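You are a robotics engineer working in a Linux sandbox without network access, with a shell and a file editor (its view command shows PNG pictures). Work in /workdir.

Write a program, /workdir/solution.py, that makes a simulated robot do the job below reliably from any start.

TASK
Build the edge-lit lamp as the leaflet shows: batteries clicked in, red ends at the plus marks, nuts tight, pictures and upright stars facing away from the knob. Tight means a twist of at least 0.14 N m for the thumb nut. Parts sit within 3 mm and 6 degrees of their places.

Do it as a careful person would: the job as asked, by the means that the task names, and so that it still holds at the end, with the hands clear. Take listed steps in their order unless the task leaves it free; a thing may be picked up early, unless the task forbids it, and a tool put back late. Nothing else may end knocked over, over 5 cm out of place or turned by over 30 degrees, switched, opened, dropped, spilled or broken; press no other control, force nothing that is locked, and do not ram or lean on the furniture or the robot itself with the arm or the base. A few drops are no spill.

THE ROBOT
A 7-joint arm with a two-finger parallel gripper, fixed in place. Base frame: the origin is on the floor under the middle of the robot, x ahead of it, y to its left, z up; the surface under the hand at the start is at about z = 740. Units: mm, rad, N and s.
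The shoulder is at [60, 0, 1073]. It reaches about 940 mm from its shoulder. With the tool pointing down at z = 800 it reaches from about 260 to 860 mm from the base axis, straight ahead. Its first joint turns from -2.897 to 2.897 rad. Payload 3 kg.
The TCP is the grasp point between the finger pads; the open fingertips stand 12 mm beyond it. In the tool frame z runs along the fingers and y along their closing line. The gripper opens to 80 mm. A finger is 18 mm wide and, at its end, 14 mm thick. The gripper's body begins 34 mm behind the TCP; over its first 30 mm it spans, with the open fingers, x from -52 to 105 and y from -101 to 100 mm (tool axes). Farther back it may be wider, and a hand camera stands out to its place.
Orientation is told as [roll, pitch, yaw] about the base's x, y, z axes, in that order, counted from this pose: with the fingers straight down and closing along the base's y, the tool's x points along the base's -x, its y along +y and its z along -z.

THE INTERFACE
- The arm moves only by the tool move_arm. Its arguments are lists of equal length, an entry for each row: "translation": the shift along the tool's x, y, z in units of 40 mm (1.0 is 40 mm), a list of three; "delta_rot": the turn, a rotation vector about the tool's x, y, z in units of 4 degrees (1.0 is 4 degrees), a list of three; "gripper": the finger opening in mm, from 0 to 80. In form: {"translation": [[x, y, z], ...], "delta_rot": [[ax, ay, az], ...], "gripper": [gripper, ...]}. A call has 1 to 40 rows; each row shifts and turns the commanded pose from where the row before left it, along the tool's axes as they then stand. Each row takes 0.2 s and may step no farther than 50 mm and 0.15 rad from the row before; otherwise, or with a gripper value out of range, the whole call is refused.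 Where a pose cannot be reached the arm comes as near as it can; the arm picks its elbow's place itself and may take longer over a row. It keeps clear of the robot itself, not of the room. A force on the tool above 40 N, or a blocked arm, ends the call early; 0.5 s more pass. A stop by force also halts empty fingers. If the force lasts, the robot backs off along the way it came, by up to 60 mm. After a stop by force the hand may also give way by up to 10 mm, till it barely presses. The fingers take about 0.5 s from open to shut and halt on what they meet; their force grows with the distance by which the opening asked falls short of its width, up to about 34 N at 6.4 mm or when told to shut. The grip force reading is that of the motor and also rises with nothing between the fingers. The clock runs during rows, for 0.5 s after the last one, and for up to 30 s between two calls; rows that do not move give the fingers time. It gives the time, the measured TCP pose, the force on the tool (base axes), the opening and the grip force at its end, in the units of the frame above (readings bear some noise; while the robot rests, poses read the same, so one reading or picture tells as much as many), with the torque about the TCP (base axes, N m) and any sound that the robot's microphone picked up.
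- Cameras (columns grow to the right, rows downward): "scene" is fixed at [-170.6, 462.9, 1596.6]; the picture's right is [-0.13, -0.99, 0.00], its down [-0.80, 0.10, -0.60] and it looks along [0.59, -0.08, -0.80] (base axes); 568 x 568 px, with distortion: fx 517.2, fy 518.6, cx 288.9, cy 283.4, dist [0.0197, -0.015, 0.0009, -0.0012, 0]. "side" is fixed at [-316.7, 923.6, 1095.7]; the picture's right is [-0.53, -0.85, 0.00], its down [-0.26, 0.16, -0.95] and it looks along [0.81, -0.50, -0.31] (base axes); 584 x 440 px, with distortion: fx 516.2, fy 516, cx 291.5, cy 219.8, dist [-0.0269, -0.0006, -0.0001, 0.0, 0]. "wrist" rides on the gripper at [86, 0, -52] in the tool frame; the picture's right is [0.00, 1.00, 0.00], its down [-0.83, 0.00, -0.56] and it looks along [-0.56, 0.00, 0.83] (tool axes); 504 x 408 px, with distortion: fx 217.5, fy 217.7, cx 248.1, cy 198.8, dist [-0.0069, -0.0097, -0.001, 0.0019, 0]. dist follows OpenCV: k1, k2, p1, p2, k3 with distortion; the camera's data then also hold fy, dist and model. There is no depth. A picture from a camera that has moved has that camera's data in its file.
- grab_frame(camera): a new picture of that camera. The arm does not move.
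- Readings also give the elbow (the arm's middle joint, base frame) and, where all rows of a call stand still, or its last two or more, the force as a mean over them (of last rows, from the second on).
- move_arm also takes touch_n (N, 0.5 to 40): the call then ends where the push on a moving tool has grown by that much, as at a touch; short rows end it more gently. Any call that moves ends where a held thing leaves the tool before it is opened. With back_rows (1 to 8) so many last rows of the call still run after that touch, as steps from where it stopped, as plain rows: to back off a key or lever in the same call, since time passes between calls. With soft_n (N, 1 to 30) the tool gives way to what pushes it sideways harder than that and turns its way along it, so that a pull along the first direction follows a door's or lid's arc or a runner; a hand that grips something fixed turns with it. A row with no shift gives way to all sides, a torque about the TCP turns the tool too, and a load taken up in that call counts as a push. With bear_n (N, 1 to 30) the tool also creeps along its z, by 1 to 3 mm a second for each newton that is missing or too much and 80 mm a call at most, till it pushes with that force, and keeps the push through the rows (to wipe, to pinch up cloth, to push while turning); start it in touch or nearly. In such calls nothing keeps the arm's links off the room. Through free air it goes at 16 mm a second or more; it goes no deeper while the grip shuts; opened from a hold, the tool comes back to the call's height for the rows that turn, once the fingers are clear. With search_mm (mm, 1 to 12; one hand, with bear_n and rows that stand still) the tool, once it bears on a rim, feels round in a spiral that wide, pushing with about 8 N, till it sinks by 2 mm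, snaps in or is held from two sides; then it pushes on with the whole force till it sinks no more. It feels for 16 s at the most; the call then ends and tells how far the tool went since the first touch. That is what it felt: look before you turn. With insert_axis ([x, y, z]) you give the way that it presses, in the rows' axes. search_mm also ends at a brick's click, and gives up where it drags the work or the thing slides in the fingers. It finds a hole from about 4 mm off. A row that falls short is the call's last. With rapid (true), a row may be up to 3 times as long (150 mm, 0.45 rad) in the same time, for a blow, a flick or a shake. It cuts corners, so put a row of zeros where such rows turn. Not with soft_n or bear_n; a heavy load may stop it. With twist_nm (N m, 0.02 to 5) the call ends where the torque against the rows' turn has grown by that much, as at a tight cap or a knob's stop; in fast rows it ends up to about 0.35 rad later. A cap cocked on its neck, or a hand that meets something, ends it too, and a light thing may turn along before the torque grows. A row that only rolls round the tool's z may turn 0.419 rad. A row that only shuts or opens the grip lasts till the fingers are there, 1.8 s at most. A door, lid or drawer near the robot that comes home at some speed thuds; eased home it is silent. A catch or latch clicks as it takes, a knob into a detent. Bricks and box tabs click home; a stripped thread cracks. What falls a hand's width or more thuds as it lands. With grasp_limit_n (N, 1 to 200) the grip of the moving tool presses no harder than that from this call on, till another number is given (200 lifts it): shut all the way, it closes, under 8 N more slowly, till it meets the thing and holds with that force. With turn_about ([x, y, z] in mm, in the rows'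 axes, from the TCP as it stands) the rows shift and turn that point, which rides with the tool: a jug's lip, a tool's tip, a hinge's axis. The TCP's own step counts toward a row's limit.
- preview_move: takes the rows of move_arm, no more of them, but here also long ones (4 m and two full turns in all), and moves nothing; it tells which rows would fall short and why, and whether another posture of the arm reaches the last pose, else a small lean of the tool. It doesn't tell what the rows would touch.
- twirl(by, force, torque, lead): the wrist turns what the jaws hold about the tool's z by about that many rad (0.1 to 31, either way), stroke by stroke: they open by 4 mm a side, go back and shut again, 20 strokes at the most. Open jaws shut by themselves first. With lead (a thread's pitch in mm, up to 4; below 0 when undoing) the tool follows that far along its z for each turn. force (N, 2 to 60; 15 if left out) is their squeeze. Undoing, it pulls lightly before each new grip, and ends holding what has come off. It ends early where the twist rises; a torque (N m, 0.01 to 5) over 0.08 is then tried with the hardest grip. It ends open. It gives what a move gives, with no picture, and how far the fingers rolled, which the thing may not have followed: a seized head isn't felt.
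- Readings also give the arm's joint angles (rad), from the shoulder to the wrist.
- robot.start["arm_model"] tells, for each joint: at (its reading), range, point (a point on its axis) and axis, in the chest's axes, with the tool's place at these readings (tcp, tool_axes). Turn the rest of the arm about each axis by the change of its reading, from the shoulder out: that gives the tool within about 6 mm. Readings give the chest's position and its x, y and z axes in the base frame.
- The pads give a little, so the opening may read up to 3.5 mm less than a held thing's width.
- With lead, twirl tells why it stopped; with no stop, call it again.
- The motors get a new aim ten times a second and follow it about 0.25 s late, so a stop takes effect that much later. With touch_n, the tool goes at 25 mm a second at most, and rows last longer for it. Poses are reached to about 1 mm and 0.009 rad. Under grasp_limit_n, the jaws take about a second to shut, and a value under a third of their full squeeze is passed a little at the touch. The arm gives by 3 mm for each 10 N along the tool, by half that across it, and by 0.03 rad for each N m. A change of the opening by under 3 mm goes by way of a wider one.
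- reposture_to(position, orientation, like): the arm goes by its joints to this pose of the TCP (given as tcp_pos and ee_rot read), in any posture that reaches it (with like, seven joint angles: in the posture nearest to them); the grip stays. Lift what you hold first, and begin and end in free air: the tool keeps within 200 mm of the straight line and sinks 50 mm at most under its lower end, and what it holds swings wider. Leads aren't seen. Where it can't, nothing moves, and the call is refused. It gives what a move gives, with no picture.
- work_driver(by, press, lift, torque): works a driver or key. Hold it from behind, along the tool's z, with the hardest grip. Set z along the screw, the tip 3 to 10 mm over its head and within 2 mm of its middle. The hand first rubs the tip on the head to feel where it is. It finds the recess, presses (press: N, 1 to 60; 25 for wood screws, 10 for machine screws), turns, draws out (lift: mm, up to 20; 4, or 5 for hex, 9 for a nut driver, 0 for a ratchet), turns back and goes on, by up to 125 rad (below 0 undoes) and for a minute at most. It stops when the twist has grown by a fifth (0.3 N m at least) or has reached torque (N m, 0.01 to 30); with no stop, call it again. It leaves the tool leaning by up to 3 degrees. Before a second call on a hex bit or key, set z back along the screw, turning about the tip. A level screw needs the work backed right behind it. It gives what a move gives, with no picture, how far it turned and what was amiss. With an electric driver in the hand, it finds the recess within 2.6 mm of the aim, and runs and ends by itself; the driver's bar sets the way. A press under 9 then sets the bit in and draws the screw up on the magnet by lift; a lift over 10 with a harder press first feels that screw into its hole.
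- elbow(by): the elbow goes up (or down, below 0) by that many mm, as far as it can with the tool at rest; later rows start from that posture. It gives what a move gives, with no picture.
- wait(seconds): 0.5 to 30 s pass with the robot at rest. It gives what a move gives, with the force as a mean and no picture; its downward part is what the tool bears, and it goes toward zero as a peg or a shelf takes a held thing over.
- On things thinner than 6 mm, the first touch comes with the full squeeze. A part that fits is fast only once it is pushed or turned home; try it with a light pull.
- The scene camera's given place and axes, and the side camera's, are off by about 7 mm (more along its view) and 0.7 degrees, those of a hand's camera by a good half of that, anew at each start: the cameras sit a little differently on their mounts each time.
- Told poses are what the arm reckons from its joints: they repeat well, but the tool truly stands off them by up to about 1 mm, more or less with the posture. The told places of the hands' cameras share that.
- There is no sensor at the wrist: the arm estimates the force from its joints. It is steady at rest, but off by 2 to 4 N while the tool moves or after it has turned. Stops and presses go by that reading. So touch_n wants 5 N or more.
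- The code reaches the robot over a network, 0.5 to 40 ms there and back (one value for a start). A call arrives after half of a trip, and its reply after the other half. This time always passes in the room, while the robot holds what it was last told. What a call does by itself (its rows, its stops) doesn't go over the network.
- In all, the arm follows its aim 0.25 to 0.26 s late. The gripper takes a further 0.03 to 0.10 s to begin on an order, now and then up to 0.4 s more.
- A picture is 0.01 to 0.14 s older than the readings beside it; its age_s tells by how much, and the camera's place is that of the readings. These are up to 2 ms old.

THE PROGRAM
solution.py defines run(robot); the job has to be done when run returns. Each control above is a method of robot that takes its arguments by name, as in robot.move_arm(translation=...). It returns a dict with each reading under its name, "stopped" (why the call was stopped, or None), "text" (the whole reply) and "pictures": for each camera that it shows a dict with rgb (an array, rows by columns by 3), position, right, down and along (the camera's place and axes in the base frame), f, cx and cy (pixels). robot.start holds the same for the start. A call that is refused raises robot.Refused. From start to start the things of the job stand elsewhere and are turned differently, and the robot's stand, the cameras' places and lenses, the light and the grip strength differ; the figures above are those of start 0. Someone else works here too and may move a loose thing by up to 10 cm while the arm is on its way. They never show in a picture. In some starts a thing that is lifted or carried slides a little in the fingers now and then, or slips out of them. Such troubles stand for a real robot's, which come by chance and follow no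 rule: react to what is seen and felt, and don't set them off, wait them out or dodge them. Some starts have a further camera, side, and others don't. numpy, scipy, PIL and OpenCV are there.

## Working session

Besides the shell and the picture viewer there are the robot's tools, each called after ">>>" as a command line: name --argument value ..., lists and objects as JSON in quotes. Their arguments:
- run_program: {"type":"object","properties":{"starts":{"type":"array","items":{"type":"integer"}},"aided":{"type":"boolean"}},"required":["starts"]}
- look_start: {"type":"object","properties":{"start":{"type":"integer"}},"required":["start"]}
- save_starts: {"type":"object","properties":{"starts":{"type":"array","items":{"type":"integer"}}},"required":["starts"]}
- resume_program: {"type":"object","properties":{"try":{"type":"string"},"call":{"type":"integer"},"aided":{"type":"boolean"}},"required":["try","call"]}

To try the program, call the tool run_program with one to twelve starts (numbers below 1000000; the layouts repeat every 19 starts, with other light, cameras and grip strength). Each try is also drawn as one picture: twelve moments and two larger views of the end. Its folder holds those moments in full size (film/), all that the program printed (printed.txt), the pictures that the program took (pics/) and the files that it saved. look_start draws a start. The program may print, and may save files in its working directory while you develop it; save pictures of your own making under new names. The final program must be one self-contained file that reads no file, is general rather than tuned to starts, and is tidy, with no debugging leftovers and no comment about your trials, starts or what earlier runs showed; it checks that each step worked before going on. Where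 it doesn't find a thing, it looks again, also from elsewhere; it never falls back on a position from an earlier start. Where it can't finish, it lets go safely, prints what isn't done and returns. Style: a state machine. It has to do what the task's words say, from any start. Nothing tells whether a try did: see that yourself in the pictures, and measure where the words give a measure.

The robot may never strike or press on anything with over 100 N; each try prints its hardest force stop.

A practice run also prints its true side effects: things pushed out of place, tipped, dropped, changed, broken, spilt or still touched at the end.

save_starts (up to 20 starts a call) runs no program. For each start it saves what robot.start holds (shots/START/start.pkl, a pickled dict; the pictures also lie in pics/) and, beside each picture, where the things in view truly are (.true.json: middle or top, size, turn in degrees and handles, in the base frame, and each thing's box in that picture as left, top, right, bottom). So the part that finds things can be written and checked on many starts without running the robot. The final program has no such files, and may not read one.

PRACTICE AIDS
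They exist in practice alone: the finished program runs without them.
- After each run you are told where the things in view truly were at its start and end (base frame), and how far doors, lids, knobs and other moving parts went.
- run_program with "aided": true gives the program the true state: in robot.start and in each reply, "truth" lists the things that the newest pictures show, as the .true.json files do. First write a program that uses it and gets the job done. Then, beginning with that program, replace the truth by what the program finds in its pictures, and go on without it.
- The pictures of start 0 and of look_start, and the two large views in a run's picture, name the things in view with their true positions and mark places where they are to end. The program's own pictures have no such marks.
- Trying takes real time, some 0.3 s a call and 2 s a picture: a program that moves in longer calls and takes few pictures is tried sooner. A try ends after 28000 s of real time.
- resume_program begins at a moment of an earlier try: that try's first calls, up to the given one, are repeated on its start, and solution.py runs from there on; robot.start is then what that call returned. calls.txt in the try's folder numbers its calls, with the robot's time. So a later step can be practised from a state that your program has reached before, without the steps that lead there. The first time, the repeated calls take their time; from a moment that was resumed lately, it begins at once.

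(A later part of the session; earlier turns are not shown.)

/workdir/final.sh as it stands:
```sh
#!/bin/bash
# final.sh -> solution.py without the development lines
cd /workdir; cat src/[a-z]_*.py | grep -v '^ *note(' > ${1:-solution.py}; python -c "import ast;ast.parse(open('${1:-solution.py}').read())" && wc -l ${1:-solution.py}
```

```bash
cd /workdir; (MISS=1 timeout 300 python dev/ghost.py 0 4 7 14 > /tmp/ghost2.txt 2>&1); cut -c1-500 /tmp/ghost2.txt; ./final.sh /tmp/final.py; sed -n 1,520p /tmp/final.py
```

```text
0/0: [FIT battery: finger=-1.6] park-battery(2.5) !THE LONG PANEL DID NOT GO IN level[195. 526.] !THE LEFT PANEL DID NOT GO IN level[195. 583.] !THE RIGHT PANEL DID NOT GO IN level[195. 583.] !THE STAR PANEL DID NOT GO IN level[195. 507.] rack28[] pink pane(0.6 [ 21. 109.] -0.3) The lamp is built. 23s
4/4: [FIT battery: finger=-1.6] battery(3.7) !THE LONG PANEL DID NOT GO IN level[109. 540.] !THE LEFT PANEL DID NOT GO IN level[109. 596.] !THE RIGHT PANEL DID NOT GO IN level[109. 596.] !THE STAR PANEL DID NOT GO IN level[109. 521.] pink pane(0.6 [ 21. 109.] -0.3) The lamp is built. 27s
14/14: park-nut(0.0) park-nut(0.0) park-nut(0.1) base[ -68.  -88. 1500.] [FIT battery: finger=-1.6] park-battery(4.6) !THE LONG PANEL DID NOT GO IN level[226. 624.] !THE LEFT PANEL DID NOT GO IN level[226. 681.] !THE RIGHT PANEL DID NOT GO IN level[226. 681.] !THE STAR PANEL DID NOT GO IN level[226. 606.] pulldeck park-nut(1.5) rack65[] pink pane(1.0 [ 21. 109.] 0.0) green pane(4.3 [-55.  77.] 0.6) The lamp is built. 33s
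7/7: park-nut(0.0) park-nut(0.0) park-nut(0.0) base[   56.    58. -1600.] park-pink bar(8.2) [FIT battery: finger=-1.6] park-battery(2.7) rack130[] park-battery(4.3) !THE LONG PANEL DID NOT GO IN level[551. 306.] !THE LEFT PANEL DID NOT GO IN level[671. 446.] !THE RIGHT PANEL DID NOT GO IN level[671. 446.] !THE STAR PANEL DID NOT GO IN level[538. 293.] pink pane(0.6 [ 21. 109.] -0.3) green pane(4.3 [-55.  77.] 0.6) The lamp is built. 93s
2357 /tmp/final.py
"""Builds the edge-lit lamp in the leaflet's order, guided by the wrist camera and by touch.

Lengths are in mm and angles in rad. Poses are 4 x 4 matrices. In the lamp's own frame x runs
to the right as seen from the front, y towards the batteries, and z up from the base plate.
"""
import copy
import math
from collections import Counter
from enum import Enum, auto
from functools import lru_cache
from itertools import islice, product

import cv2
import numpy as np
from scipy.sparse import coo_matrix, csgraph
from scipy.spatial import cKDTree

cv2.setNumThreads(1)

# ---------------------------------------------------------------------------- geometry

UP = np.array([0.0, 0.0, 1.0])
FINGERS_DOWN = np.diag([-1.0, 1.0, -1.0, 1.0])
inv = np.linalg.inv
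norm = np.linalg.norm


def shift(x=0.0, y=0.0, z=0.0):
    pose = np.eye(4)
    pose[:3, 3] = x, y, z
    return pose


def turn(x=0.0, y=0.0, z=0.0):
    """The turn by a rotation vector."""
    pose = np.eye(4)
    pose[:3, :3] = cv2.Rodrigues(np.array([x, y, z], float))[0]
    return pose


def flat(x, y, z, yaw):
    """A level pose."""
    return shift(x, y, z) @ turn(z=yaw)


def nudge(six):
    return shift(*six[:3]) @ turn(*six[3:])


def offset(a, b):
    """The shift and rotation vector that lead from pose a to pose b, in a's axes."""
    step = inv(a) @ b
    return np.r_[step[:3, 3], cv2.Rodrigues(step[:3, :3])[0].ravel()]


def apply(pose, points):
    return np.asarray(points, float) @ pose[:3, :3].T + pose[:3, 3]


def lattice(xs, ys, zs):
    return np.array(list(product(*map(np.atleast_1d, (xs, ys, zs)))), float).reshape(-1, 3)


def turns(count, whole=2 * math.pi):
    """Evenly spread angles."""
    return np.arange(count) * whole / count


def in_plan(points):
    """Points seen from above, as complex numbers."""
    return np.asarray(points)[..., :2] @ [1, 1j]


def yaw_of(pose):
    return math.atan2(-pose[0, 1], pose[1, 1])


def wrap(angle):
    return (angle + math.pi) % (2 * math.pi) - math.pi


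def unit(vector):
    return vector / np.maximum(norm(vector, axis=-1, keepdims=True), 1e-9)


def raised(pose, height):
    return shift(z=height) @ pose


def hand_at(point, yaw, lean=0.0):
    """A tool pose with the camera looking towards yaw; a positive lean points the fingers that way too."""
    return flat(*point, yaw) @ turn(y=-lean) @ FINGERS_DOWN


def least_squares(misfit, sigma, start=None, rounds=4, spread=0.3):
    """Robust Gauss-Newton fit of parameters that are expected within sigma of zero."""
    x = np.zeros(len(sigma)) if start is None else start.copy()
    steps = np.minimum(sigma, 1e-3)
    for _ in range(rounds):
        error = misfit(x)
        slope = np.stack([(misfit(x + step * axis) - error) / step
                          for step, axis in zip(steps, np.eye(len(x)))], 1)
        scale = max(spread, 1.5 * np.median(np.abs(error)))
        weight = 0.25 / (scale ** 2 + error ** 2) * scale ** 2 / (scale ** 2 + 0.1 * error ** 2)
        normal = slope.T @ (slope * weight[:, None]) + np.diag(sigma ** -2.0)
        x -= np.linalg.solve(normal, slope.T @ (weight * error) + x / sigma ** 2)
    return x, np.sqrt(np.diag(inv(normal)))


# ---------------------------------------------------------------------------- solid models

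FAR = 40.0
# Colours relative to the table's, as red, green, blue.
TONES = {
    "pale": (1.0, 1.0, 1.0), "print": (0.45, 0.3, 0.22), "black": (0.15, 0.15, 0.15),
    "green": (0.15, 0.6, 0.33), "pink": (0.8, 0.3, 0.52), "blue": (0.17, 0.35, 0.72),
    "red": (0.8, 0.2, 0.17), "navy": (0.17, 0.2, 0.3), "wood": (0.55, 0.36, 0.23),
    "birch": (1.0, 0.97, 0.82), "brass": (0.65, 0.46, 0.08), "slot": (0.15, 0.1, 0.07),
    "grey": (0.3, 0.32, 0.35), "unknown": (math.nan,) * 3,
}


class Solid:
    """A convex prism: an outline in x and y, drawn along z and then placed."""

    def __init__(self, outline, low, high, tone, place=np.eye(4), spacing=2.5):
        outline = cv2.convexHull(np.array(outline, np.float32))[:, 0].astype(float)
        count = len(outline)
        sides = unit(np.roll(outline, -1, 0) - outline) @ [[0, -1, 0], [1, 0, 0]]
        bottom, top = (np.c_[outline, np.full(count, z)] for z in (low, high))
        self.shade, self.tone = tone, np.array(TONES[tone])
        self.corners = apply(place, np.vstack([bottom, top]))
        self.normals = np.vstack([sides, -UP, UP]) @ place[:3, :3].T
        self.levels = (self.corners @ self.normals.T).max(0)
        points, tangents, faces = [], [], []
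        for i in range(count):
            j = (i + 1) % count
            for a, b, pair in ((i, j, (i, count)), (count + i, count + j, (i, count + 1)), (j, count + j, (i, j))):
                line = self.corners[b] - self.corners[a]
                n = max(1, round(norm(line) / spacing)) if norm(line) > 0.5 else 0
                points += [self.corners[a] + line * (k + 0.5) / n for k in range(n)]
                tangents += [unit(line)] * n
                faces += [self.normals[list(pair)]] * n
        self.points, self.tangents, self.faces = np.array(points), np.array(tangents), np.array(faces)
        cap = apply(place, lattice(*(np.arange(a + 8, b - 6, 8) for a, b in zip(outline.min(0), outline.max(0))), high))
        self.cap = cap[self.distances(cap) < 0.01]

    def depths(self, eye, rays):
        """How far along each ray the solid is met; infinite for a miss."""
        towards = rays @ self.normals.T
        with np.errstate(divide="ignore", invalid="ignore"):
            reach = (self.levels - self.normals @ eye) / towards
        enter = np.where(towards < 0, reach, 0.0).max(1)
        leave = np.where(towards >= 0, reach, np.inf).min(1)
        return np.where(enter < leave, enter, np.inf)

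    def placed(self, pose):
        twin = copy.copy(self)
        twin.corners, twin.points, twin.cap = (apply(pose, p) for p in (self.corners, self.points, self.cap))
        twin.normals, twin.tangents, twin.faces = (vectors @ pose[:3, :3].T
                                                   for vectors in (self.normals, self.tangents, self.faces))
        twin.levels = self.levels + twin.normals @ pose[:3, 3]
        return twin

    def distances(self, points):
        """A lower bound of each point's distance from the solid."""
        return (points @ self.normals.T - self.levels).max(1)


ALONG_X = np.array([[0, 0, 1, 0], [1, 0, 0, 0], [0, 1, 0, 0], [0, 0, 0, 1.0]])
ALONG_Y = np.array([[1, 0, 0, 0], [0, 0, -1, 0], [0, 1, 0, 0], [0, 0, 0, 1.0]])


def box(xs, ys, zs, tone, spacing=2.5):
    return Solid(list(product(xs, ys)), min(zs), max(zs), tone, spacing=spacing)


def disc(x, y, radius, zs, tone, place=np.eye(4), sides=24):
    angles = turns(sides)
    return Solid(np.c_[x + radius * np.cos(angles), y + radius * np.sin(angles)], *zs, tone, place)


def span(middle, half):
    return middle - half, middle + half


class Body:
    """A rigid thing made of solids, at a pose; the pose is None while it is not known."""

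    # A part that can topple has several postures; each but the upright one names the next on the way to upright.
    postures, better = (), None

    def __init__(self, name, solids, pose=None):
        self.name, self.solids, self.pose = name, solids, pose
        self.corners = np.vstack([solid.corners for solid in solids])
        points = np.vstack([self.corners] + [part for solid in solids for part in (solid.points, solid.cap)])
        self.points = points[np.unique(np.floor(points / 3), axis=0, return_index=True)[1]]

    def distance(self, points):
        """How near the points come to the body."""
        local = apply(inv(self.pose), points)
        local = local[((local > self.corners.min(0) - FAR) & (local < self.corners.max(0) + FAR)).all(1)]
        return min(solid.distances(local).min(initial=FAR) for solid in self.solids)

    def apart(self, others, distance):
        return all(norm((self.pose - other.pose)[:2, 3]) > distance for other in others)

    def at(self, pose):
        twin = copy.copy(self)
        twin.pose = pose
        return twin


# ---------------------------------------------------------------------------- the kit

PLATE_HEIGHT = 11.0
POST_HEIGHT = 33.8
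DECK_THICKNESS = 5.0
DECK_TOP = POST_HEIGHT + DECK_THICKNESS
STUD_TOP = 47.0
GROOVE_FLOOR = 11.5
ROWS = {"blue": 16.0, "pink": -12.0, "green": -40.0}
CLIPS = (-57.0, 0.0, 57.0)
CLIP_ROW, CLIP_HEIGHT = 48.0, 10.8
STUDS = [(-103.0, 78.0), (103.0, 78.0), (103.0, -78.0), (-103.0, -78.0)]
KNOB = (0.0, 52.0)
PANE_TOPS = {
    "blue": [(-58, 138), (-40, 152), (0, 152), (35, 140), (58, 118)],
    "pink": [(-58, 62), (24, 118), (58, 85.3)],
    "green": [(-58, 80), (-25, 80), (20, 70.5), (58, 55)],
}
PANELS = {"left panel": (141, "print"), "right panel": (141, "print"),
          "long panel": (191, "print"), "star panel": (191, "birch")}
BATTEN_HEIGHT = 20.0
MAT_THICKNESS = 5.0
RACK_FLOOR = 6.0
RACK_SLOTS = {"left panel": -132.0, "right panel": -88.0, "long panel": -44.0, "star panel": 0.0,
              "green pane": 44.0, "pink pane": 88.0, "blue pane": 132.0}
FINGERTIP = 12.0


def base_solids():
    solids = [box((-110, 110), (-85, 85), (-PLATE_HEIGHT, 0), "pale", 6)]
    for (x, y) in STUDS:
        for xs, ys in (((95.9, 110), (70.9, 85)), ((90, 95.9), (79.5, 85)), ((90, 95.9), (70.9, 74.5)),
                       ((90, 99.5), (65, 70.9)), ((104.5, 110), (65, 70.9))):
            solids.append(box(np.copysign(xs, x), np.copysign(ys, y), (0, POST_HEIGHT), "black"))
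        solids.append(disc(x, y, 2.5, (POST_HEIGHT, STUD_TOP), "unknown", sides=8))
    for side, (tone, y) in product((-1, 1), ROWS.items()):
        solids.append(disc(side * 74, y, 6.1, (0, 0.1), tone))
        solids.append(box((side * 60.6, side * 63.6), span(y, 10.6), (0, 5.8), "black"))
        solids += [box((side * 42, side * 60.6), span(y + wall, 1.5), (0, 5.8), "black") for wall in (-9.1, 9.1)]
    for x, end in product(CLIPS, (-18, 18)):
        solids += [box(span(x + end, 3), span(CLIP_ROW + jaw, 1.5), (0, 11.2), "black") for jaw in (-8.9, 8.9)]
        solids.append(box(span(x + end, 3), span(CLIP_ROW, 7.4), (0, 3), "unknown"))
    solids += [box(span(x, 2), span(CLIP_ROW, 6), (0, 15), "unknown") for x in (-85.5, -28.5, 28.5, 85.5)]
    return solids


def bar_solids(tone):
    walls = [Solid([(side * 2.4, GROOVE_FLOOR), (side * 7, GROOVE_FLOOR), (side * 7, 18), (side * 5.2, 17.9)],
                   -60, 60, tone, ALONG_X) for side in (-1, 1)]
    strip = box((-58, 58), (-2.3, 2.3), (GROOVE_FLOOR, GROOVE_FLOOR + 0.3), "pale")
    return [box((-60, 60), (-7, 7), (0, GROOVE_FLOOR), tone, 1.5), *walls, strip]


def battery_solids():
    return [disc(0, 0, 7, (-24, 12.2), "navy", ALONG_X), disc(0, 0, 7, (12.2, 24), "red", ALONG_X)]


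def panel_solids(length, tone):
    return [box(span(0, length / 2), (-2, 2), (0, 33), tone, 1.3)]


def deck_solids():
    solids = [box((-114, 114), (-89, 89), (0, DECK_THICKNESS), "wood"),
              disc(*KNOB, 14, (DECK_THICKNESS, 26.3), "black")]
    face = (DECK_THICKNESS, DECK_THICKNESS + 0.05)
    solids += [box((-58.9, 58.9), span(y, 2.6), face, "slot") for y in ROWS.values()]
    return solids + [disc(x, y, 3.2, face, "unknown", sides=8) for x, y in STUDS]


def nut_solids():
    return [disc(0, 0, 10.6, (0, 11.5), "brass"), disc(0, 0, 8.7, (11.5, 14), "brass")]


def pane_solids(tone):
    return [Solid([(-58, 0), (58, 0), *PANE_TOPS[tone]], -2, 2, tone, ALONG_Y, 1.3)]


def rack_solids():
    return [box((-45, 45), (-150, 22), (-RACK_FLOOR, 12), "grey"), box((-45, 45), (22, 150), (-RACK_FLOOR, 28), "grey")]


def mat_solids():
    return [box((-32, 32), (-43, 43), (0, MAT_THICKNESS), "grey")]


@lru_cache(maxsize=None)
def fingers(gap):
    """The two fingers at an opening, in the tool's axes."""
    outlines = (((0, FINGERTIP), (13.8, FINGERTIP), (15.3, -5), (0, -5)),
                ((8, -5), (15.3, -5), (25, -20), (26, -36), (9, -36)))
    return Body("fingers", [Solid([(side * (gap / 2 + y), z) for y, z in outline], -9.5, 9.5, "unknown", ALONG_X)
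                            for outline in outlines for side in (-1, 1)])


PALM = Body("palm", [
    Solid([(-19, -35), (19, -35), (31, -70), (31, -105), (-31, -105), (-31, -70)], -102, 102, "unknown", ALONG_Y, 4),
    Solid([(96, -44), (114, -62), (92, -88), (30, -95), (30, -82), (74, -60)], -16, 16, "unknown", ALONG_Y, 4),
    box((-53, -25), (-22, 22), (-86, -47), "unknown", 4),
    disc(0, 0, 48, (-260, -105), "unknown", sides=12),
    box((-48, 80), (-48, 88), (-145, -105), "unknown", 8),
])


# ---------------------------------------------------------------------------- pictures

# The wrist camera's nominal pose on the tool: columns are the picture's right, down and along.
MOUNT = shift(86.3, 0.0, -52.0) @ turn(y=-0.5972) @ turn(z=math.pi / 2)
CONTRAST = 1.3 * np.eye(3) - 1.0 / 3.0
# Middle hue and half its range in degrees, range of saturation, range of value.
SHADES = {
    "green": (140, 26, (0.18, 2), (0.2, 9)), "pink": (333, 19, (0.17, 2), (0.3, 9)),
    "blue": (218, 19, (0.25, 2), (0.35, 9)), "red": (0, 14, (0.38, 2), (0.42, 9)),
    "green dot": (146, 35, (0.11, 2), (0.4, 9)), "pink dot": (333, 25, (0.14, 2), (0.45, 9)),
    "blue dot": (218, 25, (0.16, 2), (0.5, 9)), "navy": (226, 35, (0.12, 0.62), (-1, 0.66)),
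    "brass": (44, 13, (0.45, 2), (0.4, 9)), "wood": (22, 12, (0.3, 0.72), (0.33, 0.95)),
    "print": (22, 22, (0.2, 2), (-1, 0.85)), "black": (0, 360, (-1, 2), (-1, 0.42)),
    "grey": (0, 360, (-1, 0.27), (0.17, 0.62)), "pale": (0, 360, (-1, 0.17), (0.48, 9)),
    "table": (0, 360, (-1, 0.13), (0.64, 9)),
}


class View:
    """One picture with its camera, white-balanced on the table."""

    def __init__(self, picture, tool=None, gap=80.0, mount=MOUNT):
        self.focal = np.array([picture["f"], picture["fy"]], float)
        self.centre = np.array([picture["cx"], picture["cy"]], float)
        self.dist = np.array(picture["dist"], float)
        self.pose = np.eye(4)
        self.pose[:3] = np.array([picture[key] for key in ("right", "down", "along", "position")], float).T
        left, _, right = np.linalg.svd(self.pose[:3, :3])
        self.pose[:3, :3] = left @ right
        self.tool = None
        rgb = np.asarray(picture["rgb"], np.float32)
        self.clear = np.zeros(rgb.shape[:2], bool)
        self.clear[2:-2, 2:-2] = True
        if tool is not None:
            self.tool = self.pose @ inv(MOUNT)
            self.tool[:3, 3] = tool
            self.pose = self.tool @ mount
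            self.clear &= ~self._hand_mask(gap)
        self.rgb = rgb / self._white(rgb[self.clear][::15])
        self._likeness = {}

    def _hand_mask(self, gap):
        mask = np.zeros(self.clear.shape, np.uint8)
        palm = self.project(apply(self.tool, [(29, -15, -33), (29, 15, -33)]))
        mask[int(palm[:, 1].min()):] = 1
        for solid in fingers(round(gap)).solids:
            outline = np.rint(self.project(apply(self.tool, solid.corners))).astype(np.int32)
            cv2.fillConvexPoly(mask, cv2.convexHull(outline), 1)
        return cv2.dilate(mask, np.ones((9, 9), np.uint8)) > 0

    @staticmethod
    def _white(pixels):
        pixels = pixels[np.ptp(pixels, axis=1) < 0.3 * pixels.max(1)]
        level = pixels.sum(1)
        low, high = np.percentile(level, [60, 90])
        return np.median(pixels[(level >= low) & (level <= high)], axis=0).astype(np.float32)

    def pixels(self, local):
        """Where points given in the camera's axes show."""
        x, y = np.moveaxis(np.clip(local[..., :2] / np.maximum(local[..., 2:], 1e-3), -1.8, 1.8), -1, 0)
        k1, k2, p1, p2, k3 = self.dist
        r = x * x + y * y
        gain = 1 + r * (k1 + r * (k2 + r * k3))
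        bent = np.stack([x * gain + 2 * p1 * x * y + p2 * (r + 2 * x * x),
                         y * gain + 2 * p2 * x * y + p1 * (r + 2 * y * y)], -1)
        return bent * self.focal + self.centre

    def project(self, points):
        return self.pixels(apply(inv(self.pose), points))

    def rays(self, pixels):
        ideal = (pixels - self.centre) / self.focal
        for _ in range(3):
            ideal = ideal + (pixels - self.pixels(np.c_[ideal, np.ones(len(ideal))])) / self.focal
        return unit(np.c_[ideal, np.ones(len(ideal))]) @ self.pose[:3, :3].T

    def ground(self, pixels, height):
        """Where the pixels' rays meet a level plane."""
        rays = self.rays(np.asarray(pixels, float).reshape(-1, 2))
        return self.pose[:3, 3] + rays * ((height - self.pose[2, 3]) / np.minimum(rays[:, 2:], -1e-3))

    @staticmethod
    def read(picture, pixels):
        columns, rows = np.moveaxis(np.rint(np.clip(pixels, 0, np.array(picture.shape[::-1]) - 1)).astype(int), -1, 0)
        return picture[rows, columns]

    def shows(self, pixels):
        return self.read(self.clear, pixels)

    def colours(self, pixels):
        grid = pixels.reshape(len(pixels), -1, 2).astype(np.float32)
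        taken = cv2.remap(self.rgb, grid, None, cv2.INTER_CUBIC, borderMode=cv2.BORDER_REPLICATE)
        return taken.reshape(*pixels.shape[:-1], 3)

    def likeness(self, shade):
        """How much each pixel looks like a shade, from 0 to 1."""
        if shade not in self._likeness:
            hue, saturation, value = cv2.split(cv2.cvtColor(cv2.GaussianBlur(self.rgb, (0, 0), 0.6), cv2.COLOR_RGB2HSV))
            middle, half, saturations, values = SHADES[shade]
            inside = [(half - np.abs((hue - middle + 180) % 360 - 180)) / 8,
                      (saturation - saturations[0]) / 0.1, (saturations[1] - saturation) / 0.1,
                      (value - values[0]) / 0.1, (values[1] - value) / 0.1]
            self._likeness[shade] = np.clip(np.min(inside, axis=0) + 0.5, 0, 1)
        return self._likeness[shade]

    def probe(self, shade, points, unseen=0.5):
        """The likeness at points of the room; a shade may begin with "not "."""
        pixels = self.project(points)
        found = self.read(self.likeness(shade.removeprefix("not ")), pixels)
        return np.where(self.shows(pixels), 1 - found if shade.startswith("not ") else found, unseen)

    def tones(self, pixels, bodies):
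        """The colour that the models predict at each pixel, and the solid that gives it."""
        rays = self.rays(pixels)
        nearest = np.full(len(pixels), np.inf)
        tones = np.ones((len(pixels), 3))
        owners = np.zeros(len(pixels), np.int64)
        for body in bodies:
            to_camera = inv(self.pose) @ body.pose
            eye, local = inv(to_camera)[:3, 3], rays @ body.pose[:3, :3]
            for solid in body.solids:
                corners = apply(to_camera, solid.corners)
                if corners[:, 2].min() > 5:
                    outline = self.pixels(corners)
                    near = np.flatnonzero(((pixels > outline.min(0) - 3) & (pixels < outline.max(0) + 3)).all(1))
                else:
                    near = np.arange(len(pixels) if corners[:, 2].max() > 0 else 0)
                if len(near):
                    depth = solid.depths(eye, local[near])
                    first = depth < nearest[near]
                    hit = near[first]
                    nearest[hit], tones[hit], owners[hit] = depth[first], solid.tone, id(solid)
        return tones, owners


class Edges:
    """The outline of a body as one view should show it, matched with the edges that it does show."""

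    def __init__(self, view, body, others, reach, most=900):
        self.view = view
        self.points, self.normals, self.found = np.zeros((0, 3)), np.zeros((0, 2)), np.zeros((0, 2))
        self.expected = 0
        points, tangents, outward, owners = self._outline(view, body)
        where = view.project(apply(body.pose, points))
        along = view.project(apply(body.pose, points + 0.2 * tangents)) - where
        normals = unit(along) @ [[0, 1.0], [-1.0, 0]]
        normals *= np.sign(((view.project(apply(body.pose, points + 0.2 * outward)) - where) * normals).sum(1))[:, None]
        keep = np.flatnonzero(view.shows(where) & (norm(along, axis=1) > 0.02))
        keep = keep[::len(keep) // (3 * most) + 1]
        if not len(keep):
            return
        points, where, normals, owners = points[keep], where[keep], normals[keep], owners[keep]
        probes = where + np.array([-0.1, -1.5, 0.3, 2.5])[:, None, None] * normals
        tones, met = view.tones(probes.reshape(-1, 2), [body, *others])
        tones = tones.reshape(4, -1, 3)
        contrast = (tones[0] - tones[2]) @ CONTRAST
        keep = ((met[:len(points)] == owners) & (norm(contrast, axis=1) > 0.1)
                & (norm(tones[1] - tones[0], axis=1) < 0.1) & (norm(tones[3] - tones[2], axis=1) < 0.3))
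        self.expected = int(keep.sum())
        if self.expected:
            self._search(points[keep], where[keep], normals[keep], contrast[keep], reach)

    @staticmethod
    def _outline(view, body):
        eye = apply(inv(body.pose), view.pose[:3, 3])
        parts = []
        for solid in body.solids:
            facing = np.einsum("nkj,nj->nk", solid.faces, eye - solid.points) > 0
            rim = (facing[:, 0] != facing[:, 1]) & np.isfinite(solid.tone[0])
            parts.append((solid.points[rim], solid.tangents[rim], solid.faces[rim].sum(1),
                          np.full(rim.sum(), id(solid))))
        return [np.concatenate(column) for column in zip(*parts)]

    def _search(self, points, where, normals, contrast, reach):
        steps = np.arange(-reach - 2, reach + 2.1, 0.5)
        across = normals @ [[0, 1.0], [-1.0, 0]]
        line = where[:, None] + steps[:, None] * normals[:, None]
        colours = sum(self.view.colours(line + side * across[:, None]) for side in (-0.8, 0.0, 0.8)) / 3
        weights = contrast @ CONTRAST / (contrast ** 2).sum(1)[:, None]
        fall, light_fall = (self._fall(np.einsum("nsc,nc->ns", values, weights))
                            for values in (colours, np.maximum(colours, 0) ** 2.2))
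        steps = steps[2:-2]
        inner = fall[:, 2:-2]
        peak = (inner >= fall[:, 1:-3]) & (inner > fall[:, 3:-1]) & (inner > 0.2)
        score = peak * np.minimum(inner, 0.9) * (1 - 0.45 * (steps[2:-2] / reach) ** 2)
        best, rows = score.argmax(1) + 2, np.arange(len(points))
        # Lenses blur the light itself, so the edge is placed on linear values.
        best += np.argmax([light_fall[rows, best + k] for k in (-1, 0, 1)], 0) - 1
        before, top, after = (light_fall[rows, best + k] for k in (-1, 0, 1))
        slide = steps[best] + np.clip(0.25 * (after - before) / np.maximum(2 * top - before - after, 1e-6), -0.4, 0.4)
        good = score.max(1) > 0
        self.points, self.normals = points[good], normals[good]
        self.found = (where + slide[:, None] * normals)[good]

    @staticmethod
    def _fall(profile):
        return profile[:, :-4] + profile[:, 1:-3] - profile[:, 3:-1] - profile[:, 4:]

    def misfit(self, to_camera):
        """Signed pixel distances of the model's edge points from the edges found."""
        return ((self.view.pixels(apply(to_camera, self.points)) - self.found) * self.normals).sum(1)


# ---------------------------------------------------------------------------- the arm
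```

```bash
cd /workdir; sed -n 520,1080p /tmp/final.py
```

```text
# ---------------------------------------------------------------------------- the arm

ROW_TIME = 0.2
FULL_STRETCH = 713.0


class Setback(Exception):
    """A step did not work and has to be tried anew."""
    weight = 1


class DeadEnd(Setback):
    """No way was found to do a step, which only a fresh look can change."""
    weight = 3


class Chain:
    """The arm's seven joints."""

    def __init__(self, start):
        model, chest = start["arm_model"], np.array(start["chest position"])
        self.rest, self.limits = np.array(model["at"]), np.array(model["range"])
        self.points, self.axes = np.array(model["point"]) + chest, unit(np.array(model["axis"]))
        self.tool = shift(*(model["tcp"] + chest))
        self.tool[:3, :3] = np.array(model["tool_axes"]).T
        self.shoulder = self.points[1]
        wrist = apply(inv(self.tool), self.points[5])
        self.wrist_back, self.wrist_aside = -wrist[2], norm(wrist[:2])

    def forward(self, joints):
        """The tool's pose, and a point on each joint's axis with that axis."""
        pose, points, axes = np.eye(4), [], []
        for point, axis, angle in zip(self.points, self.axes, joints - self.rest):
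            points.append(apply(pose, point))
            axes.append(pose[:3, :3] @ axis)
            step = turn(*axis * angle)
            step[:3, 3] = point - step[:3, :3] @ point
            pose = pose @ step
        return pose @ self.tool, np.array(points), np.array(axes)

    def stretch(self, pose):
        """The least distance of the wrist from the shoulder with the tool at this pose."""
        shoulder = apply(inv(pose), self.shoulder)
        return math.hypot(shoulder[2] + self.wrist_back, norm(shoulder[:2]) - self.wrist_aside)

    def bearing(self, point):
        return math.atan2(point[1] - self.shoulder[1], point[0] - self.shoulder[0])

    def distance(self, points):
        return norm(np.asarray(points)[..., :2] - self.shoulder[:2], axis=-1)

    def around(self, bearing, distance, height):
        return np.array([*(self.shoulder[:2] + distance * np.array([math.cos(bearing), math.sin(bearing)])), height])

    def solve(self, pose, margin=0.04):
        """Joint angles for a pose with the elbow up and a margin to their limits, or None."""
        bearing, (low, high) = self.bearing(pose[:3, 3]), self.limits.T
        middle = (low[6] + high[6]) / 2
        joints = np.array([bearing, 0.6, 0, 1.6, 0, 0.9, middle + wrap(bearing - yaw_of(pose) - middle)])
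        for count in range(60):
            now, points, axes = self.forward(joints)
            error = np.r_[(pose - now)[:3, 3] / 300, cv2.Rodrigues(pose[:3, :3] @ now[:3, :3].T)[0].ravel()]
            if count > 12 and norm(error) < 1e-3:
                return joints if (joints > low + margin).all() and (joints < high - margin).all() else None
            slope = np.vstack([np.cross(axes, now[:3, 3] - points).T / 300, axes.T])
            inverse = slope.T @ inv(slope @ slope.T + 1e-4 * np.eye(6))
            upright = -0.4 * joints * (np.arange(7) == 2) * (count < 12)
            step = inverse @ (error - slope @ upright) + upright
            joints = joints + step * min(1.0, 0.4 / max(np.abs(step).max(), 1e-9))
        return None


class Arm:
    """Moves in terms of poses. The aim is the pose last asked for, the pose is the one measured."""

    def __init__(self, robot):
        self.robot, self.chain = robot, Chain(robot.start)
        self.opening = robot.start["finger_gap"]
        self._read(robot.start)

    def _read(self, reply, aim=None):
        roll, pitch, yaw = reply["ee_rot"]
        self.pose = shift(*reply["tcp_pos"]) @ turn(z=yaw) @ turn(y=pitch) @ turn(x=roll) @ FINGERS_DOWN
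        self.gap, self.joints = reply["finger_gap"], np.array(reply["joint angles"])
        self.stopped, self.heard = reply["stopped"], str(reply.get("heard"))
        self.aim = self.pose if aim is None or self.stopped else aim
        return not self.stopped

    def _rows(self, poses, **options):
        for first in range(0, len(poses), 40):
            batch = poses[first:first + 40]
            rows = np.array([offset(a, b) for a, b in zip([self.aim, *batch], batch)])
            reply = self.robot.move_arm(translation=(rows[:, :3] / 40).tolist(),
                                        delta_rot=(np.degrees(rows[:, 3:]) / 4).tolist(),
                                        gripper=[float(np.clip(self.opening, 0, 80))] * len(rows), **options)
            if not self._read(reply, batch[-1]):
                return False
        return True

    def move(self, *goals, speed=150.0, rest=0, **options):
        """Goes through the poses in straight lines; false if the move was stopped."""
        poses = []
        for start, goal in zip([self.aim, *goals], goals):
            way = offset(start, goal)
            count = max(1, math.ceil(norm(way[:3]) / (speed * ROW_TIME)), math.ceil(norm(way[3:]) / 0.12))
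            poses += [start @ nudge(way * (i + 1) / count) for i in range(count)]
        return self._rows(poses + poses[-1:] * rest, **options)

    def feel(self, step, speed=9.0, touch_n=8.0):
        """Shifts the tool until it touches something; true if it went all the way."""
        start, way = self.aim, unit(step)
        if self.move(shift(*step) @ start, speed=speed, touch_n=touch_n):
            return True
        if norm(offset(start, self.pose)[3:]) < 0.02:
            self.aim = shift(*way * ((self.pose - start)[:3, 3] @ way)) @ start
        return False

    def swing(self, goal, joints, splits=3):
        """Goes to a pose by the joints, in halves where the whole way is refused."""
        upright = goal @ FINGERS_DOWN
        angles = [math.atan2(upright[2, 1], upright[2, 2]), -math.asin(upright[2, 0]),
                  math.atan2(upright[1, 0], upright[0, 0])]
        try:
            reply = self.robot.reposture_to(position=goal[:3, 3].tolist(), orientation=angles, like=joints.tolist())
        except self.robot.Refused:
            if not splits:
                raise
            half = (self.joints + joints) / 2
            return self.swing(self.chain.forward(half)[0], half, splits - 1) and self.swing(goal, joints, splits - 1)
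        return self._read(reply, goal)

    def grip(self, opening, force=200.0):
        self.opening = opening
        self._rows([self.aim] * 2, grasp_limit_n=force)

    def twirl(self, **options):
        """Turns what is between the jaws; gives how far the fingers rolled."""
        reply = self.robot.twirl(**options)
        self._read(reply)
        self.opening = self.gap
        return reply["fingers rolled"]

    def picture(self, camera):
        return self.robot.grab_frame(camera=camera)["pictures"][camera]


# ---------------------------------------------------------------------------- finding and measuring

RESTING = np.array([10, 10, 0.7, 0.004, 0.004, 0.15])


def ring(x, y, z, radius, count=8):
    angles = turns(count)
    return np.c_[x + radius * np.cos(angles), y + radius * np.sin(angles), np.full(count, z)]


def frame(x, y, z):
    """Points along the four sides of a rectangle."""
    steps = np.array([-0.7, 0, 0.7])
    return np.vstack([lattice((-x, x), steps * y, z), lattice(steps * x, (-y, y), z)])


class Look:
    """How a thing looks from afar: groups of points with the shade that each group should show.

    A telling look is proof enough where a gleam or a tilt spoils the outline.
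    """

    def __init__(self, marks, yaws, step=3.0, telling=False):
        self.marks, self.yaws, self.step, self.telling = marks, np.asarray(yaws, float), step, telling

    def matches(self, view, height, within, most):
        """The best few level poses at a height, each with a score up to 1."""
        shade, (anchor, *_) = self.marks[0]
        rows, columns = np.nonzero((view.likeness(shade) > 0.5) & view.clear)
        seeds = view.ground(np.c_[columns, rows], height + anchor[2])
        seeds = np.unique(np.round(seeds[within(seeds), :2] / self.step), axis=0) * self.step
        seeds = seeds[::len(seeds) // 4000 + 1]
        yaws = np.tile(self.yaws, len(seeds))
        spots = np.repeat(in_plan(seeds), len(self.yaws)) - np.exp(1j * yaws) * complex(*anchor[:2])
        scores = np.ones(len(spots))
        for shade, points in self.marks:
            plan = spots[:, None] + np.exp(1j * yaws)[:, None] * in_plan(points)
            heights = np.broadcast_to(height + points[:, 2], plan.shape)
            share = view.probe(shade, np.stack([plan.real, plan.imag, heights], -1)).mean(1)
            keep = share > 0.45
            spots, yaws, scores = spots[keep], yaws[keep], (scores * share ** (1 / len(self.marks)))[keep]
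        found = []
        while len(spots) and len(found) < most:
            best = scores.argmax()
            near = np.abs(spots - spots[best]) < 16
            alike = near & (scores > scores[best] - 0.02) & (np.abs(wrap(yaws - yaws[best])) < 0.6)
            spot, yaw = spots[alike].mean(), yaws[best] + wrap(yaws[alike] - yaws[best]).mean()
            found.append((scores[best], flat(spot.real, spot.imag, height, yaw)))
            spots, yaws, scores = spots[~near], yaws[~near], scores[~near]
        return found


def bar_look(tone):
    return Look([(tone, lattice((-55, 55), (-5, 5), 16)), (tone, lattice(np.arange(-44, 45, 11), (-5, 5), 16)),
                 ("not " + tone, lattice((-69, 69), 0, 12)), ("not " + tone, lattice((-40, 0, 40), (-20, 20), 8)),
                 ("pale", lattice((-70, -35, 0, 35, 70), (-28, 28), 0))],
                turns(48, math.pi))


def rack_look(with_panels):
    def slot(name, xs, zs):
        return lattice(xs, RACK_SLOTS[name], zs)

    return Look([
        ("pink", slot("pink pane", (24, 0, 45), (88, 78))), ("green", slot("green pane", range(-50, 51, 20), (40, 50))),
        ("blue", slot("blue pane", range(-45, 31, 15), (118, 136))),
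        ("not green", slot("green pane", (-66, 66), (40, 52))), ("not blue", slot("blue pane", (-66, 66), (105, 115))),
        ("not blue", slot("blue pane", (-30, 0), 162)),
    ] + [("print", np.vstack([slot("left panel", (-62, 0, 62), 26), slot("right panel", (-62, 0, 62), 26),
                              slot("long panel", (-88, 0, 88), 26)]))] * with_panels, turns(90), 4.0)


BASE_LOOK = Look([(tone + " dot", lattice((-74, 74), ROWS[tone], 0)) for tone in ("pink", "green", "blue")]
                 + [("black", lattice((-96, 96), (-74, 74), (15, 30))),
                    ("pale", np.vstack([lattice((-74, 74), (-26, 2), 0), lattice((-92, 92), (-30, 10), 0)]))],
                 turns(120))
DECK_LOOK = Look([("black", np.vstack([(*KNOB, 26), ring(*KNOB, 26, 9, 3)])), ("wood", lattice((-45, 45), 52, 5)),
                  ("wood", frame(106, 81, 5)), ("not wood", frame(122, 97, 5))], turns(90))
BATTERY_LOOK = Look([("red", lattice((17, 20), 0, 2)), ("navy", lattice((-20, -12, -4, 5), 0, 2)),
                     ("not navy", np.vstack([lattice((-12, 0), (-14, 14), 0), (-33, 0, 0)])),
                     ("not red", np.vstack([lattice(18, (-14, 14), 0), (32, 0, 0), (0, 0, 2)]))], turns(36), 2.0)
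NUT_LOOK = Look([("brass", np.vstack([(0, 0, 12), ring(0, 0, 12, 7)])), ("not brass", ring(0, 0, 9, 19))],
                [0], 2.0, telling=True)
NUT_FACE = np.vstack([(0, 0, 14), ring(0, 0, 14, 2.2), ring(0, 0, 14, 4.5)])
MAT_LOOK = Look([("grey", np.vstack([(0, 0, 3), frame(26, 37, 3)])), ("pale", frame(39, 50, 0))], turns(36, math.pi))


def measure(body, views, others, sigma=RESTING, reaches=(6, 3, 2), pivot=None):
    """Fits a body's pose to the edges in the views; sigma holds about the pivot, by default the body's origin.

    Gives the pose, the share of the outline that was seen where it belongs, and the fit's uncertainty.
    A seventh unknown takes up the blur that makes a whole outline look fatter or thinner.
    """
    pivot = body.pose if pivot is None else pivot
    rest, change = inv(pivot) @ body.pose, np.zeros(7)
    cameras = [inv(view.pose) @ pivot for view in views]
    for reach in reaches:
        edges = [Edges(view, body.at(pivot @ nudge(change[:6]) @ rest), others, reach) for view in views]
        if sum(len(found.points) for found in edges) < 8:
            return body.pose, 0.0, sigma

        def misfit(seven):
            pose = nudge(seven[:6]) @ rest
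            return np.concatenate([found.misfit(camera @ pose) for found, camera in zip(edges, cameras)]) + seven[6]

        change, doubt = least_squares(misfit, np.r_[sigma, 0.15], change)
    share = (np.abs(misfit(change)) < 0.8).sum() / sum(found.expected for found in edges)
    return pivot @ nudge(change[:6]) @ rest, share, doubt[:6]


def track(body, view, others, sigma=RESTING):
    """Measures a body that may have shifted by some mm since it was last seen; gives its pose and share."""
    best = measure(body, [view], others, sigma)
    for x, y, yaw in ((0, 0, 0), (0, 4, 0), (0, -4, 0), (4, 0, 0), (-4, 0, 0), (0, 0, 0.04), (0, 0, -0.04)):
        if best[1] > (0.95 if body.name.endswith("bar") else 0.8):
            break
        again = measure(body.at(body.pose @ flat(x, y, 0, yaw)), [view], others, sigma, (12, 6, 3, 2))
        best = again if again[1] > best[1] + 0.05 else best
    return best[:2]


def extent(body, view, others):
    """How many points of a body's outline a view should show."""
    return Edges(view, body, others, 2).expected


def exposure(body, view, others):
    """The part of a body that lies open in a view, from 0 to 1."""
    points = 0.9 * body.points[::len(body.points) // 200 + 1] + 0.1 * body.points.mean(0)
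    pixels = view.project(apply(body.pose, points))
    _, owners = view.tones(pixels, [body, *others])
    return (view.shows(pixels) & np.isin(owners, [id(solid) for solid in body.solids])).mean()


def in_line(view, body, others):
    """Whether the line of sight to a body passes through the middle of one of the others."""
    def way_to(thing):
        return apply(thing.pose, thing.corners.mean(0)) - view.pose[:3, 3]

    return any(norm(np.cross(unit(way_to(body)), way_to(other))) < 16 for other in others)


def upside_down(nut, view, presumed):
    """Whether a standing nut has its bore on top, which shows as a play of light on an otherwise plain face."""
    light = view.colours(view.project(apply(nut.pose, NUT_FACE))).sum(-1)
    return np.ptp(light) > (0.3 if presumed else 0.8) * light.mean()


def coverage(body, view, others):
    """By how many pixels those that show a body's shade where it should show outnumber those that don't."""
    shade, outline = body.solids[0].shade, view.project(apply(body.pose, body.corners))
    pixels = lattice(*(np.arange(max(low, 0), min(high, size), 1.5) for low, high, size
                       in zip(outline.min(0), outline.max(0), view.clear.shape[::-1])), 0)[:, :2]
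    _, owners = view.tones(pixels, [body, *others])
    pixels = pixels[view.shows(pixels) & np.isin(owners, [id(solid) for solid in body.solids if solid.shade == shade])]
    return (2 * view.read(view.likeness(shade), pixels) - 1).sum() * 1.5 ** 2


def recognise(body, view, others, upset):
    """Measures a body, which if upset may lie in any posture; gives it as it lies, its share and the uncertainty."""
    def fit(twin, spin):
        pose, share, doubt = measure(twin.at(body.pose @ turn(z=spin)), [view], others)
        twin = twin.at(flat(*pose[:3, 3], yaw_of(pose)))
        return twin, share, doubt

    def evidence(found):
        twin, share, _ = found
        return ((share - 0.5) * extent(twin, view, others) * (1.0 if twin.lies_like(body) else 0.85)
                + 0.1 * coverage(twin, view, others))

    if not (upset and body.postures):
        return fit(body, 0.0)
    fits = [fit(twin, spin) for twin in body.postures for spin in twin.spins]
    twin, share, doubt = max([fit(body, 0.0)] + [found for found in fits if found[1] > 0.55], key=evidence)
    if body.name == "nut" and len(twin.spins) == 1:
        upright, _, inverted = body.postures
        twin = (inverted if upside_down(twin, view, body.solids is inverted.solids) else upright).at(twin.pose)
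    return twin, share, doubt


# ---------------------------------------------------------------------------- grips and steps

HALF_TURN = turn(z=math.pi)
SIDES = (0.0, math.pi)
SKEWS = (0.0, 0.3, -0.3, 0.6, -0.6, 0.9, -0.9)
PICK_LEANS = (0.0, 0.2, -0.2, -0.4, -0.62)
PRESS_HOVER = 4.0


class Grip:
    """The tool's pose on a part as it holds, and as it picks; only a direct grip can fit the part."""

    def __init__(self, cost, width, hold, skew=0.0, direct=True, roll=0.0):
        self.cost, self.width, self.hold, self.direct = cost, width, hold, direct
        self.span = width / math.cos(skew) + 19 * abs(math.tan(skew)) / hold[2, 2] ** 2 + 12 * abs(roll)
        tips = apply(hold, (0, 0, FINGERTIP))
        lifted = tips + (width / 2 + 19) * abs(roll) * UP
        self.pick = shift(*lifted) @ turn(z=skew) @ turn(x=roll) @ shift(*-tips) @ hold

    def higher(self, height):
        twin = copy.copy(self)
        twin.pick = raised(self.pick, height)
        return twin


def reaching_down(x, y, tips, yaw, lean):
    """A tool pose whose lowest fingertip corner is at a height."""
    return hand_at((x, y, tips + FINGERTIP * math.cos(lean) + 9.5 * abs(math.sin(lean))), yaw, lean)


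def rolled_grips(width, places, tips):
    """Grips with the hand tipped to one side, for a part that lies close to something tall."""
    return [Grip(2 + abs(x) / 60 + 2 * abs(lean) + 5 * abs(roll), width, reaching_down(x, 0, tips, yaw, lean),
                 direct=False, roll=side * roll)
            for x, yaw, lean, side, roll in product(places, SIDES, (0, -0.2, -0.35, -0.55), (-1, 1), (0.1, 0.2, 0.38))]


def bar_grips(tips):
    """A bar is held by its upper half, so that the fingers pass its neighbours. Gripped askew, it turns into line."""
    grips = [Grip(abs(x) / 60 + 2 * abs(lean) + 8 * abs(skew), 14, reaching_down(x, 0, tips, yaw, lean), skew, not skew)
             for x, yaw, lean, skew in product((0, -14, 14, -28, 28, -48, 48), SIDES, PICK_LEANS, SKEWS)]
    return grips + rolled_grips(14, (0, -45, 45), 2)


def battery_grips():
    """A battery is held only with the pads well down its sides, or by its ends."""
    grips = []
    for x, yaw, lean, skew in product((0, -6, 6, -16, 16), SIDES, PICK_LEANS, SKEWS):
        hold = reaching_down(x, 0, -7.3, yaw, lean)
        grips.append(Grip(abs(x) / 10 + 2 * abs(lean) + 3 * abs(skew), 14, hold, skew, abs(x) < 10 and not skew))
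    for yaw, lean, skew in product(SIDES, (0, 0.2, -0.2, -0.3, -0.4, -0.55, -0.68), (0, 0.2, -0.2)):
        hold = reaching_down(0, 0, -6, yaw + math.pi / 2, lean)
        grips.append(Grip(1 + abs(lean) + 3 * abs(skew), 48, hold, skew, False))
    return grips + [grip for grip in rolled_grips(14, (0, -12, 12), -7.3) if grip.span < 17]


def plain_grips(length, width, height):
    """Grips with which a toppled part can be carried as it lies."""
    places, tips = {0, *span(0, length // 60 * 14), *span(0, length // 60 * 24)}, max(2, height - 20)
    across = [(width, 0.0)] + [(length, math.pi / 2)] * int(length < 60)
    return rolled_grips(width, places, tips) + [
        Grip(abs(x) / 60 + 2 * abs(lean) + 8 * abs(skew), size, reaching_down(x, 0, tips, yaw + side, lean),
             skew, direct=False)
        for (size, yaw), x, side, lean, skew in product(across, places, SIDES, PICK_LEANS, SKEWS)]


def panel_grips(length):
    grips = []
    for x, yaw, lean in product(np.linspace(-1, 1, 9) * (length / 2 - 20), SIDES, (0, 0.15, 0.3, 0.45, -0.2, -0.4)):
        pose = reaching_down(x, 0, 15, yaw, lean)
        end = apply(inv(pose), lattice(math.copysign(length / 2, pose[0, 0]), 0, (0, 33)))
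        seen = apply(inv(MOUNT), end)
        hidden = (np.abs(seen[:, 1]) > 0.8 * seen[:, 2]).any()
        grips.append(Grip(abs(x) / 80 + abs(lean) + 2 * hidden, 4, pose))
    return grips


def pane_grips(tone):
    corners = np.array(PANE_TOPS[tone], float)
    spots = np.vstack([corners, (corners[1:] + corners[:-1]) / 2])
    inward = unit((0, corners[:, 1].mean() - 40) - spots)
    leans = (0, 0.3, 0.55, 0.66, 0.75, -0.3, -0.55, -0.66, -0.75, -0.85, -0.95, -1.15)
    return [Grip(abs(x) / 60 + abs(lean) + (10 - depth) / 6, 4, hand_at((x, 0, z), yaw, lean))
            for depth in (10, 4) for (x, z), yaw, lean in product(spots + depth * inward, SIDES, leans)]


def deck_grips():
    return [Grip(2 * abs(lean) + 1 + math.sin(yaw), 28, reaching_down(*KNOB, DECK_THICKNESS + 2, yaw, lean))
            for yaw, lean in product(turns(24), (0, -0.2, -0.35, -0.5, -0.65))]


def nut_grips():
    return [Grip(3 * abs(lean), 21, reaching_down(0, 0, 3, yaw, lean), direct=lean == 0)
            for yaw, lean in product(turns(12), (0, -0.25, -0.45, -0.65))]


def post_grips():
    return [Grip(2 * abs(lean), 20, reaching_down(math.copysign(100, x), math.copysign(75, y), 13, yaw, lean))
            for (x, y), yaw, lean in product(STUDS, turns(4), (0, -0.25))]


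def pushes(y, tips, gap, leans):
    """Places for the fingers side by side across a thing's y, leaning along it."""
    return [Grip(abs(lean - leans[0]), gap, reaching_down(0, y, tips, side * math.pi / 2, side * lean))
            for side, lean in product((1, -1), leans)]


def top_of(part):
    """The point nearest to the middle of a part's top."""
    top = part.points[part.points[:, 2] > part.points[:, 2].max() - 0.3]
    return top[norm(top - top.mean(0), axis=1).argmin()]


def presses(x, y, z):
    """Places for the shut fingers just above a point."""
    return [Grip(abs(math.cos(yaw)), 0, reaching_down(x, y, z + PRESS_HOVER, yaw, 0)) for yaw in turns(8)]


BEHIND_GREEN_PANE = [grip for y, tips in product((62, 67), (48, 58)) for grip in pushes(y, tips, 30, (0.2, 0.35, 0.5))]
BEFORE_RACK_STEP = pushes(6, 15, 50, (0.0, 0.15, 0.3))
BEYOND_DECK_SLOT = pushes(ROWS["green"] + 3, DECK_THICKNESS - 3, 0, (0.65,))[1:]


class Kind(Body):
    """A kind of part. It lies with its origin at rest above the table, and goes in by depth, one of its ends first."""

    def __init__(self, name, solids, grips, depth, flips, ends=(), look=None, rest=0.0, count=1):
        super().__init__(name, solids)
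        self.grips, self.flips = sorted(grips, key=lambda grip: grip.cost), flips
        self.ends, self.look, self.rest, self.count = ends, look, rest, count
        self.release, self.rise = RELEASES.get(name, (np.eye(4), 0.0))
        self.depth = depth - self.release[2, 3]
        self.leans = LEANS.get(name.split()[-1], [np.eye(4)])
        self.place, self.spins, self.slack = np.eye(4), [0.0], 0.0

    def askew(self, lean):
        """Whether a lean in its seat is too much to leave."""
        aside, roll = apply(lean, (0, 0, self.corners[:, 2].max() / 2))[1], offset(np.eye(4), lean)[3]
        return len(self.leans) > 1 and (abs(aside) > 2.0 or abs(roll) > (0.035 if self.name.endswith("pane") else 0.1))

    def posture(self, roll, better, turning, spins, slack=0.0):
        """Adds a way of lying. With the turning grips, the part can be set down within a slack of the better one."""
        low, high = apply(roll, self.corners).min(0), apply(roll, self.corners).max(0)
        place = shift(*(low + high) / [-2, -2, np.inf] - low * UP) @ roll
        twin = Kind(self.name, [solid.placed(place) for solid in self.solids],
                    turning(place) + plain_grips(*high - low), 0, [np.eye(4)] if slack else self.flips, look=self.look)
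        twin.place, twin.better, twin.spins, twin.slack = place, better, turns(spins), slack
        self.postures = twin.postures = self.postures or [self]
        self.postures.append(twin)
        return twin

    def lies_like(self, other):
        return self.solids is other.solids and (len(self.spins) == 1 or self.pose[:3, 0] @ other.pose[:3, 0] > 0.9)

    def turned(self, spot):
        """The poses in which to let go of a toppled part, so that it comes to lie in the better posture at a spot."""
        poses = [spot @ turn(x=self.slack) @ self.better.place @ flip @ inv(self.place) for flip in self.flips]
        return [raised(pose, spot[2, 3] - apply(pose, self.corners)[:, 2].min()) for pose in poses]

    def settled(self, pose):
        """The part as it comes to lie when let go at a pose."""
        if self.better is None or pose[2, 2] > 0.9:
            return self.at(pose)
        level = max((pose @ self.place @ flip @ inv(self.better.place) for flip in self.flips), key=lambda p: p[2, 2])
        return self.better.at(flat(*level[:2, 3], apply(pose, self.corners)[:, 2].min(), yaw_of(level)))


def with_bar_postures(bar):
    """The hand can't roll near the table, so a toppled bar is stood on its end and laid down anew."""
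    def at_ends(width, sides, place=np.eye(4)):
        return [Grip(0.75 + lean, width, place @ reaching_down(48 * math.cos(yaw), 0, 2, yaw, lean))
                for yaw, lean in product(sides, (-0.75, -0.62))]

    standing = bar.posture(turn(y=-math.pi / 2), bar, lambda place: at_ends(14, [0.0], place), 2)
    bar.posture(turn(x=math.pi / 2), standing, lambda _: at_ends(18, SIDES), 2)
    bar.posture(turn(x=math.pi), standing, lambda _: at_ends(14, SIDES), 1)
    return bar


def with_nut_postures(nut):
    """A toppled nut is turned about the line of the grip, by most of a quarter turn at a time."""
    def across(height):
        tools = [reaching_down(0, 0, 1.2, side * math.pi / 2, lean) for side, lean in ((1, 0.49), (-1, -0.78))]
        return [Grip(0, 21, shift(y=tool[1, 2] * (tool[2, 3] - height) / tool[2, 2]) @ tool) for tool in tools]

    on_side = nut.posture(turn(x=math.pi / 2), nut, lambda _: across(10.6), 12, 0.3)
    nut.posture(turn(x=math.pi), on_side, lambda _: across(8.0), 1, 0.3)
    return nut


def make_kinds():
    def ends(length):
        return lattice(span(0, length / 2), 0, 0)

    one_way, either_way = [np.eye(4)], [np.eye(4), HALF_TURN]
    kinds = [
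        Kind("battery", battery_solids(), battery_grips(), 8, one_way, (), BATTERY_LOOK, 7.0, len(CLIPS)),
        Kind("deck", deck_solids(), deck_grips(), STUD_TOP - POST_HEIGHT, one_way, np.c_[STUDS, np.zeros(4)],
             DECK_LOOK, BATTEN_HEIGHT),
        with_nut_postures(Kind("nut", nut_solids(), nut_grips(), STUD_TOP - DECK_TOP, [turn(z=a) for a in turns(8)],
                               (), NUT_LOOK, count=len(STUDS))),
    ]
    for tone in ROWS:
        bar = Kind(f"{tone} bar", bar_solids(tone), bar_grips(8 if tone == "pink" else 10), 5.8, either_way,
                   ends(120), bar_look(tone))
        kinds.append(with_bar_postures(bar))
        kinds.append(Kind(f"{tone} pane", pane_solids(tone), pane_grips(tone), DECK_TOP - GROOVE_FLOOR, one_way,
                          ends(116)))
    for name, (length, tone) in PANELS.items():
        kinds.append(Kind(name, panel_solids(length, tone), panel_grips(length), POST_HEIGHT,
                          one_way if name == "star panel" else either_way, ends(length)))
    return {kind.name: kind for kind in kinds}


# The leaflet's steps: a kind of part and its pose in the lamp. The middle bar goes first to leave the fingers room.
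STEPS = (
    [(f"{tone} bar", shift(y=ROWS[tone])) for tone in ("pink", "blue", "green")]
    + [("battery", shift(x, CLIP_ROW, CLIP_HEIGHT)) for x in CLIPS]
    + [("long panel", shift(y=77)), ("left panel", flat(-102, 0, 0, math.pi / 2)),
       ("right panel", flat(102, 0, 0, math.pi / 2)), ("star panel", shift(y=-77)), ("deck", shift(z=POST_HEIGHT))]
    + [("nut", shift(x, y, DECK_TOP)) for x, y in STUDS]
    + [(f"{tone} pane", shift(0, ROWS[tone], GROOVE_FLOOR)) for tone in ("blue", "pink", "green")]
)
# Where a close neighbour leaves the fingers no room, a part is lowered leaning away from it, raised so far that the
# fingers open above the neighbour, and left to settle by itself.
RELEASES = {
    "blue bar": (shift(0, -0.55, 1.4) @ turn(x=-0.2), 2.5), "green bar": (shift(0, 0.55, 1.4) @ turn(x=0.2), 2.5),
    "pink pane": (shift(0, 0.6, 13) @ turn(x=0.055), 0.0), "green pane": (shift(0, 0.5, 9) @ turn(x=0.04), 0.0),
}
# How a part may stand in its seat: a bar can wedge between its walls, and a pane leans within the play of its slot.
LEANS = {"bar": [np.eye(4)] + [shift(0, side * 0.84, 2) @ turn(x=side * 0.29) for side in (-1, 1)],
         "pane": [shift(z=10) @ turn(x=roll) @ shift(z=-10) for roll in sorted(0.037 * np.arange(-5, 6), key=abs)]}


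# ---------------------------------------------------------------------------- the bench
```

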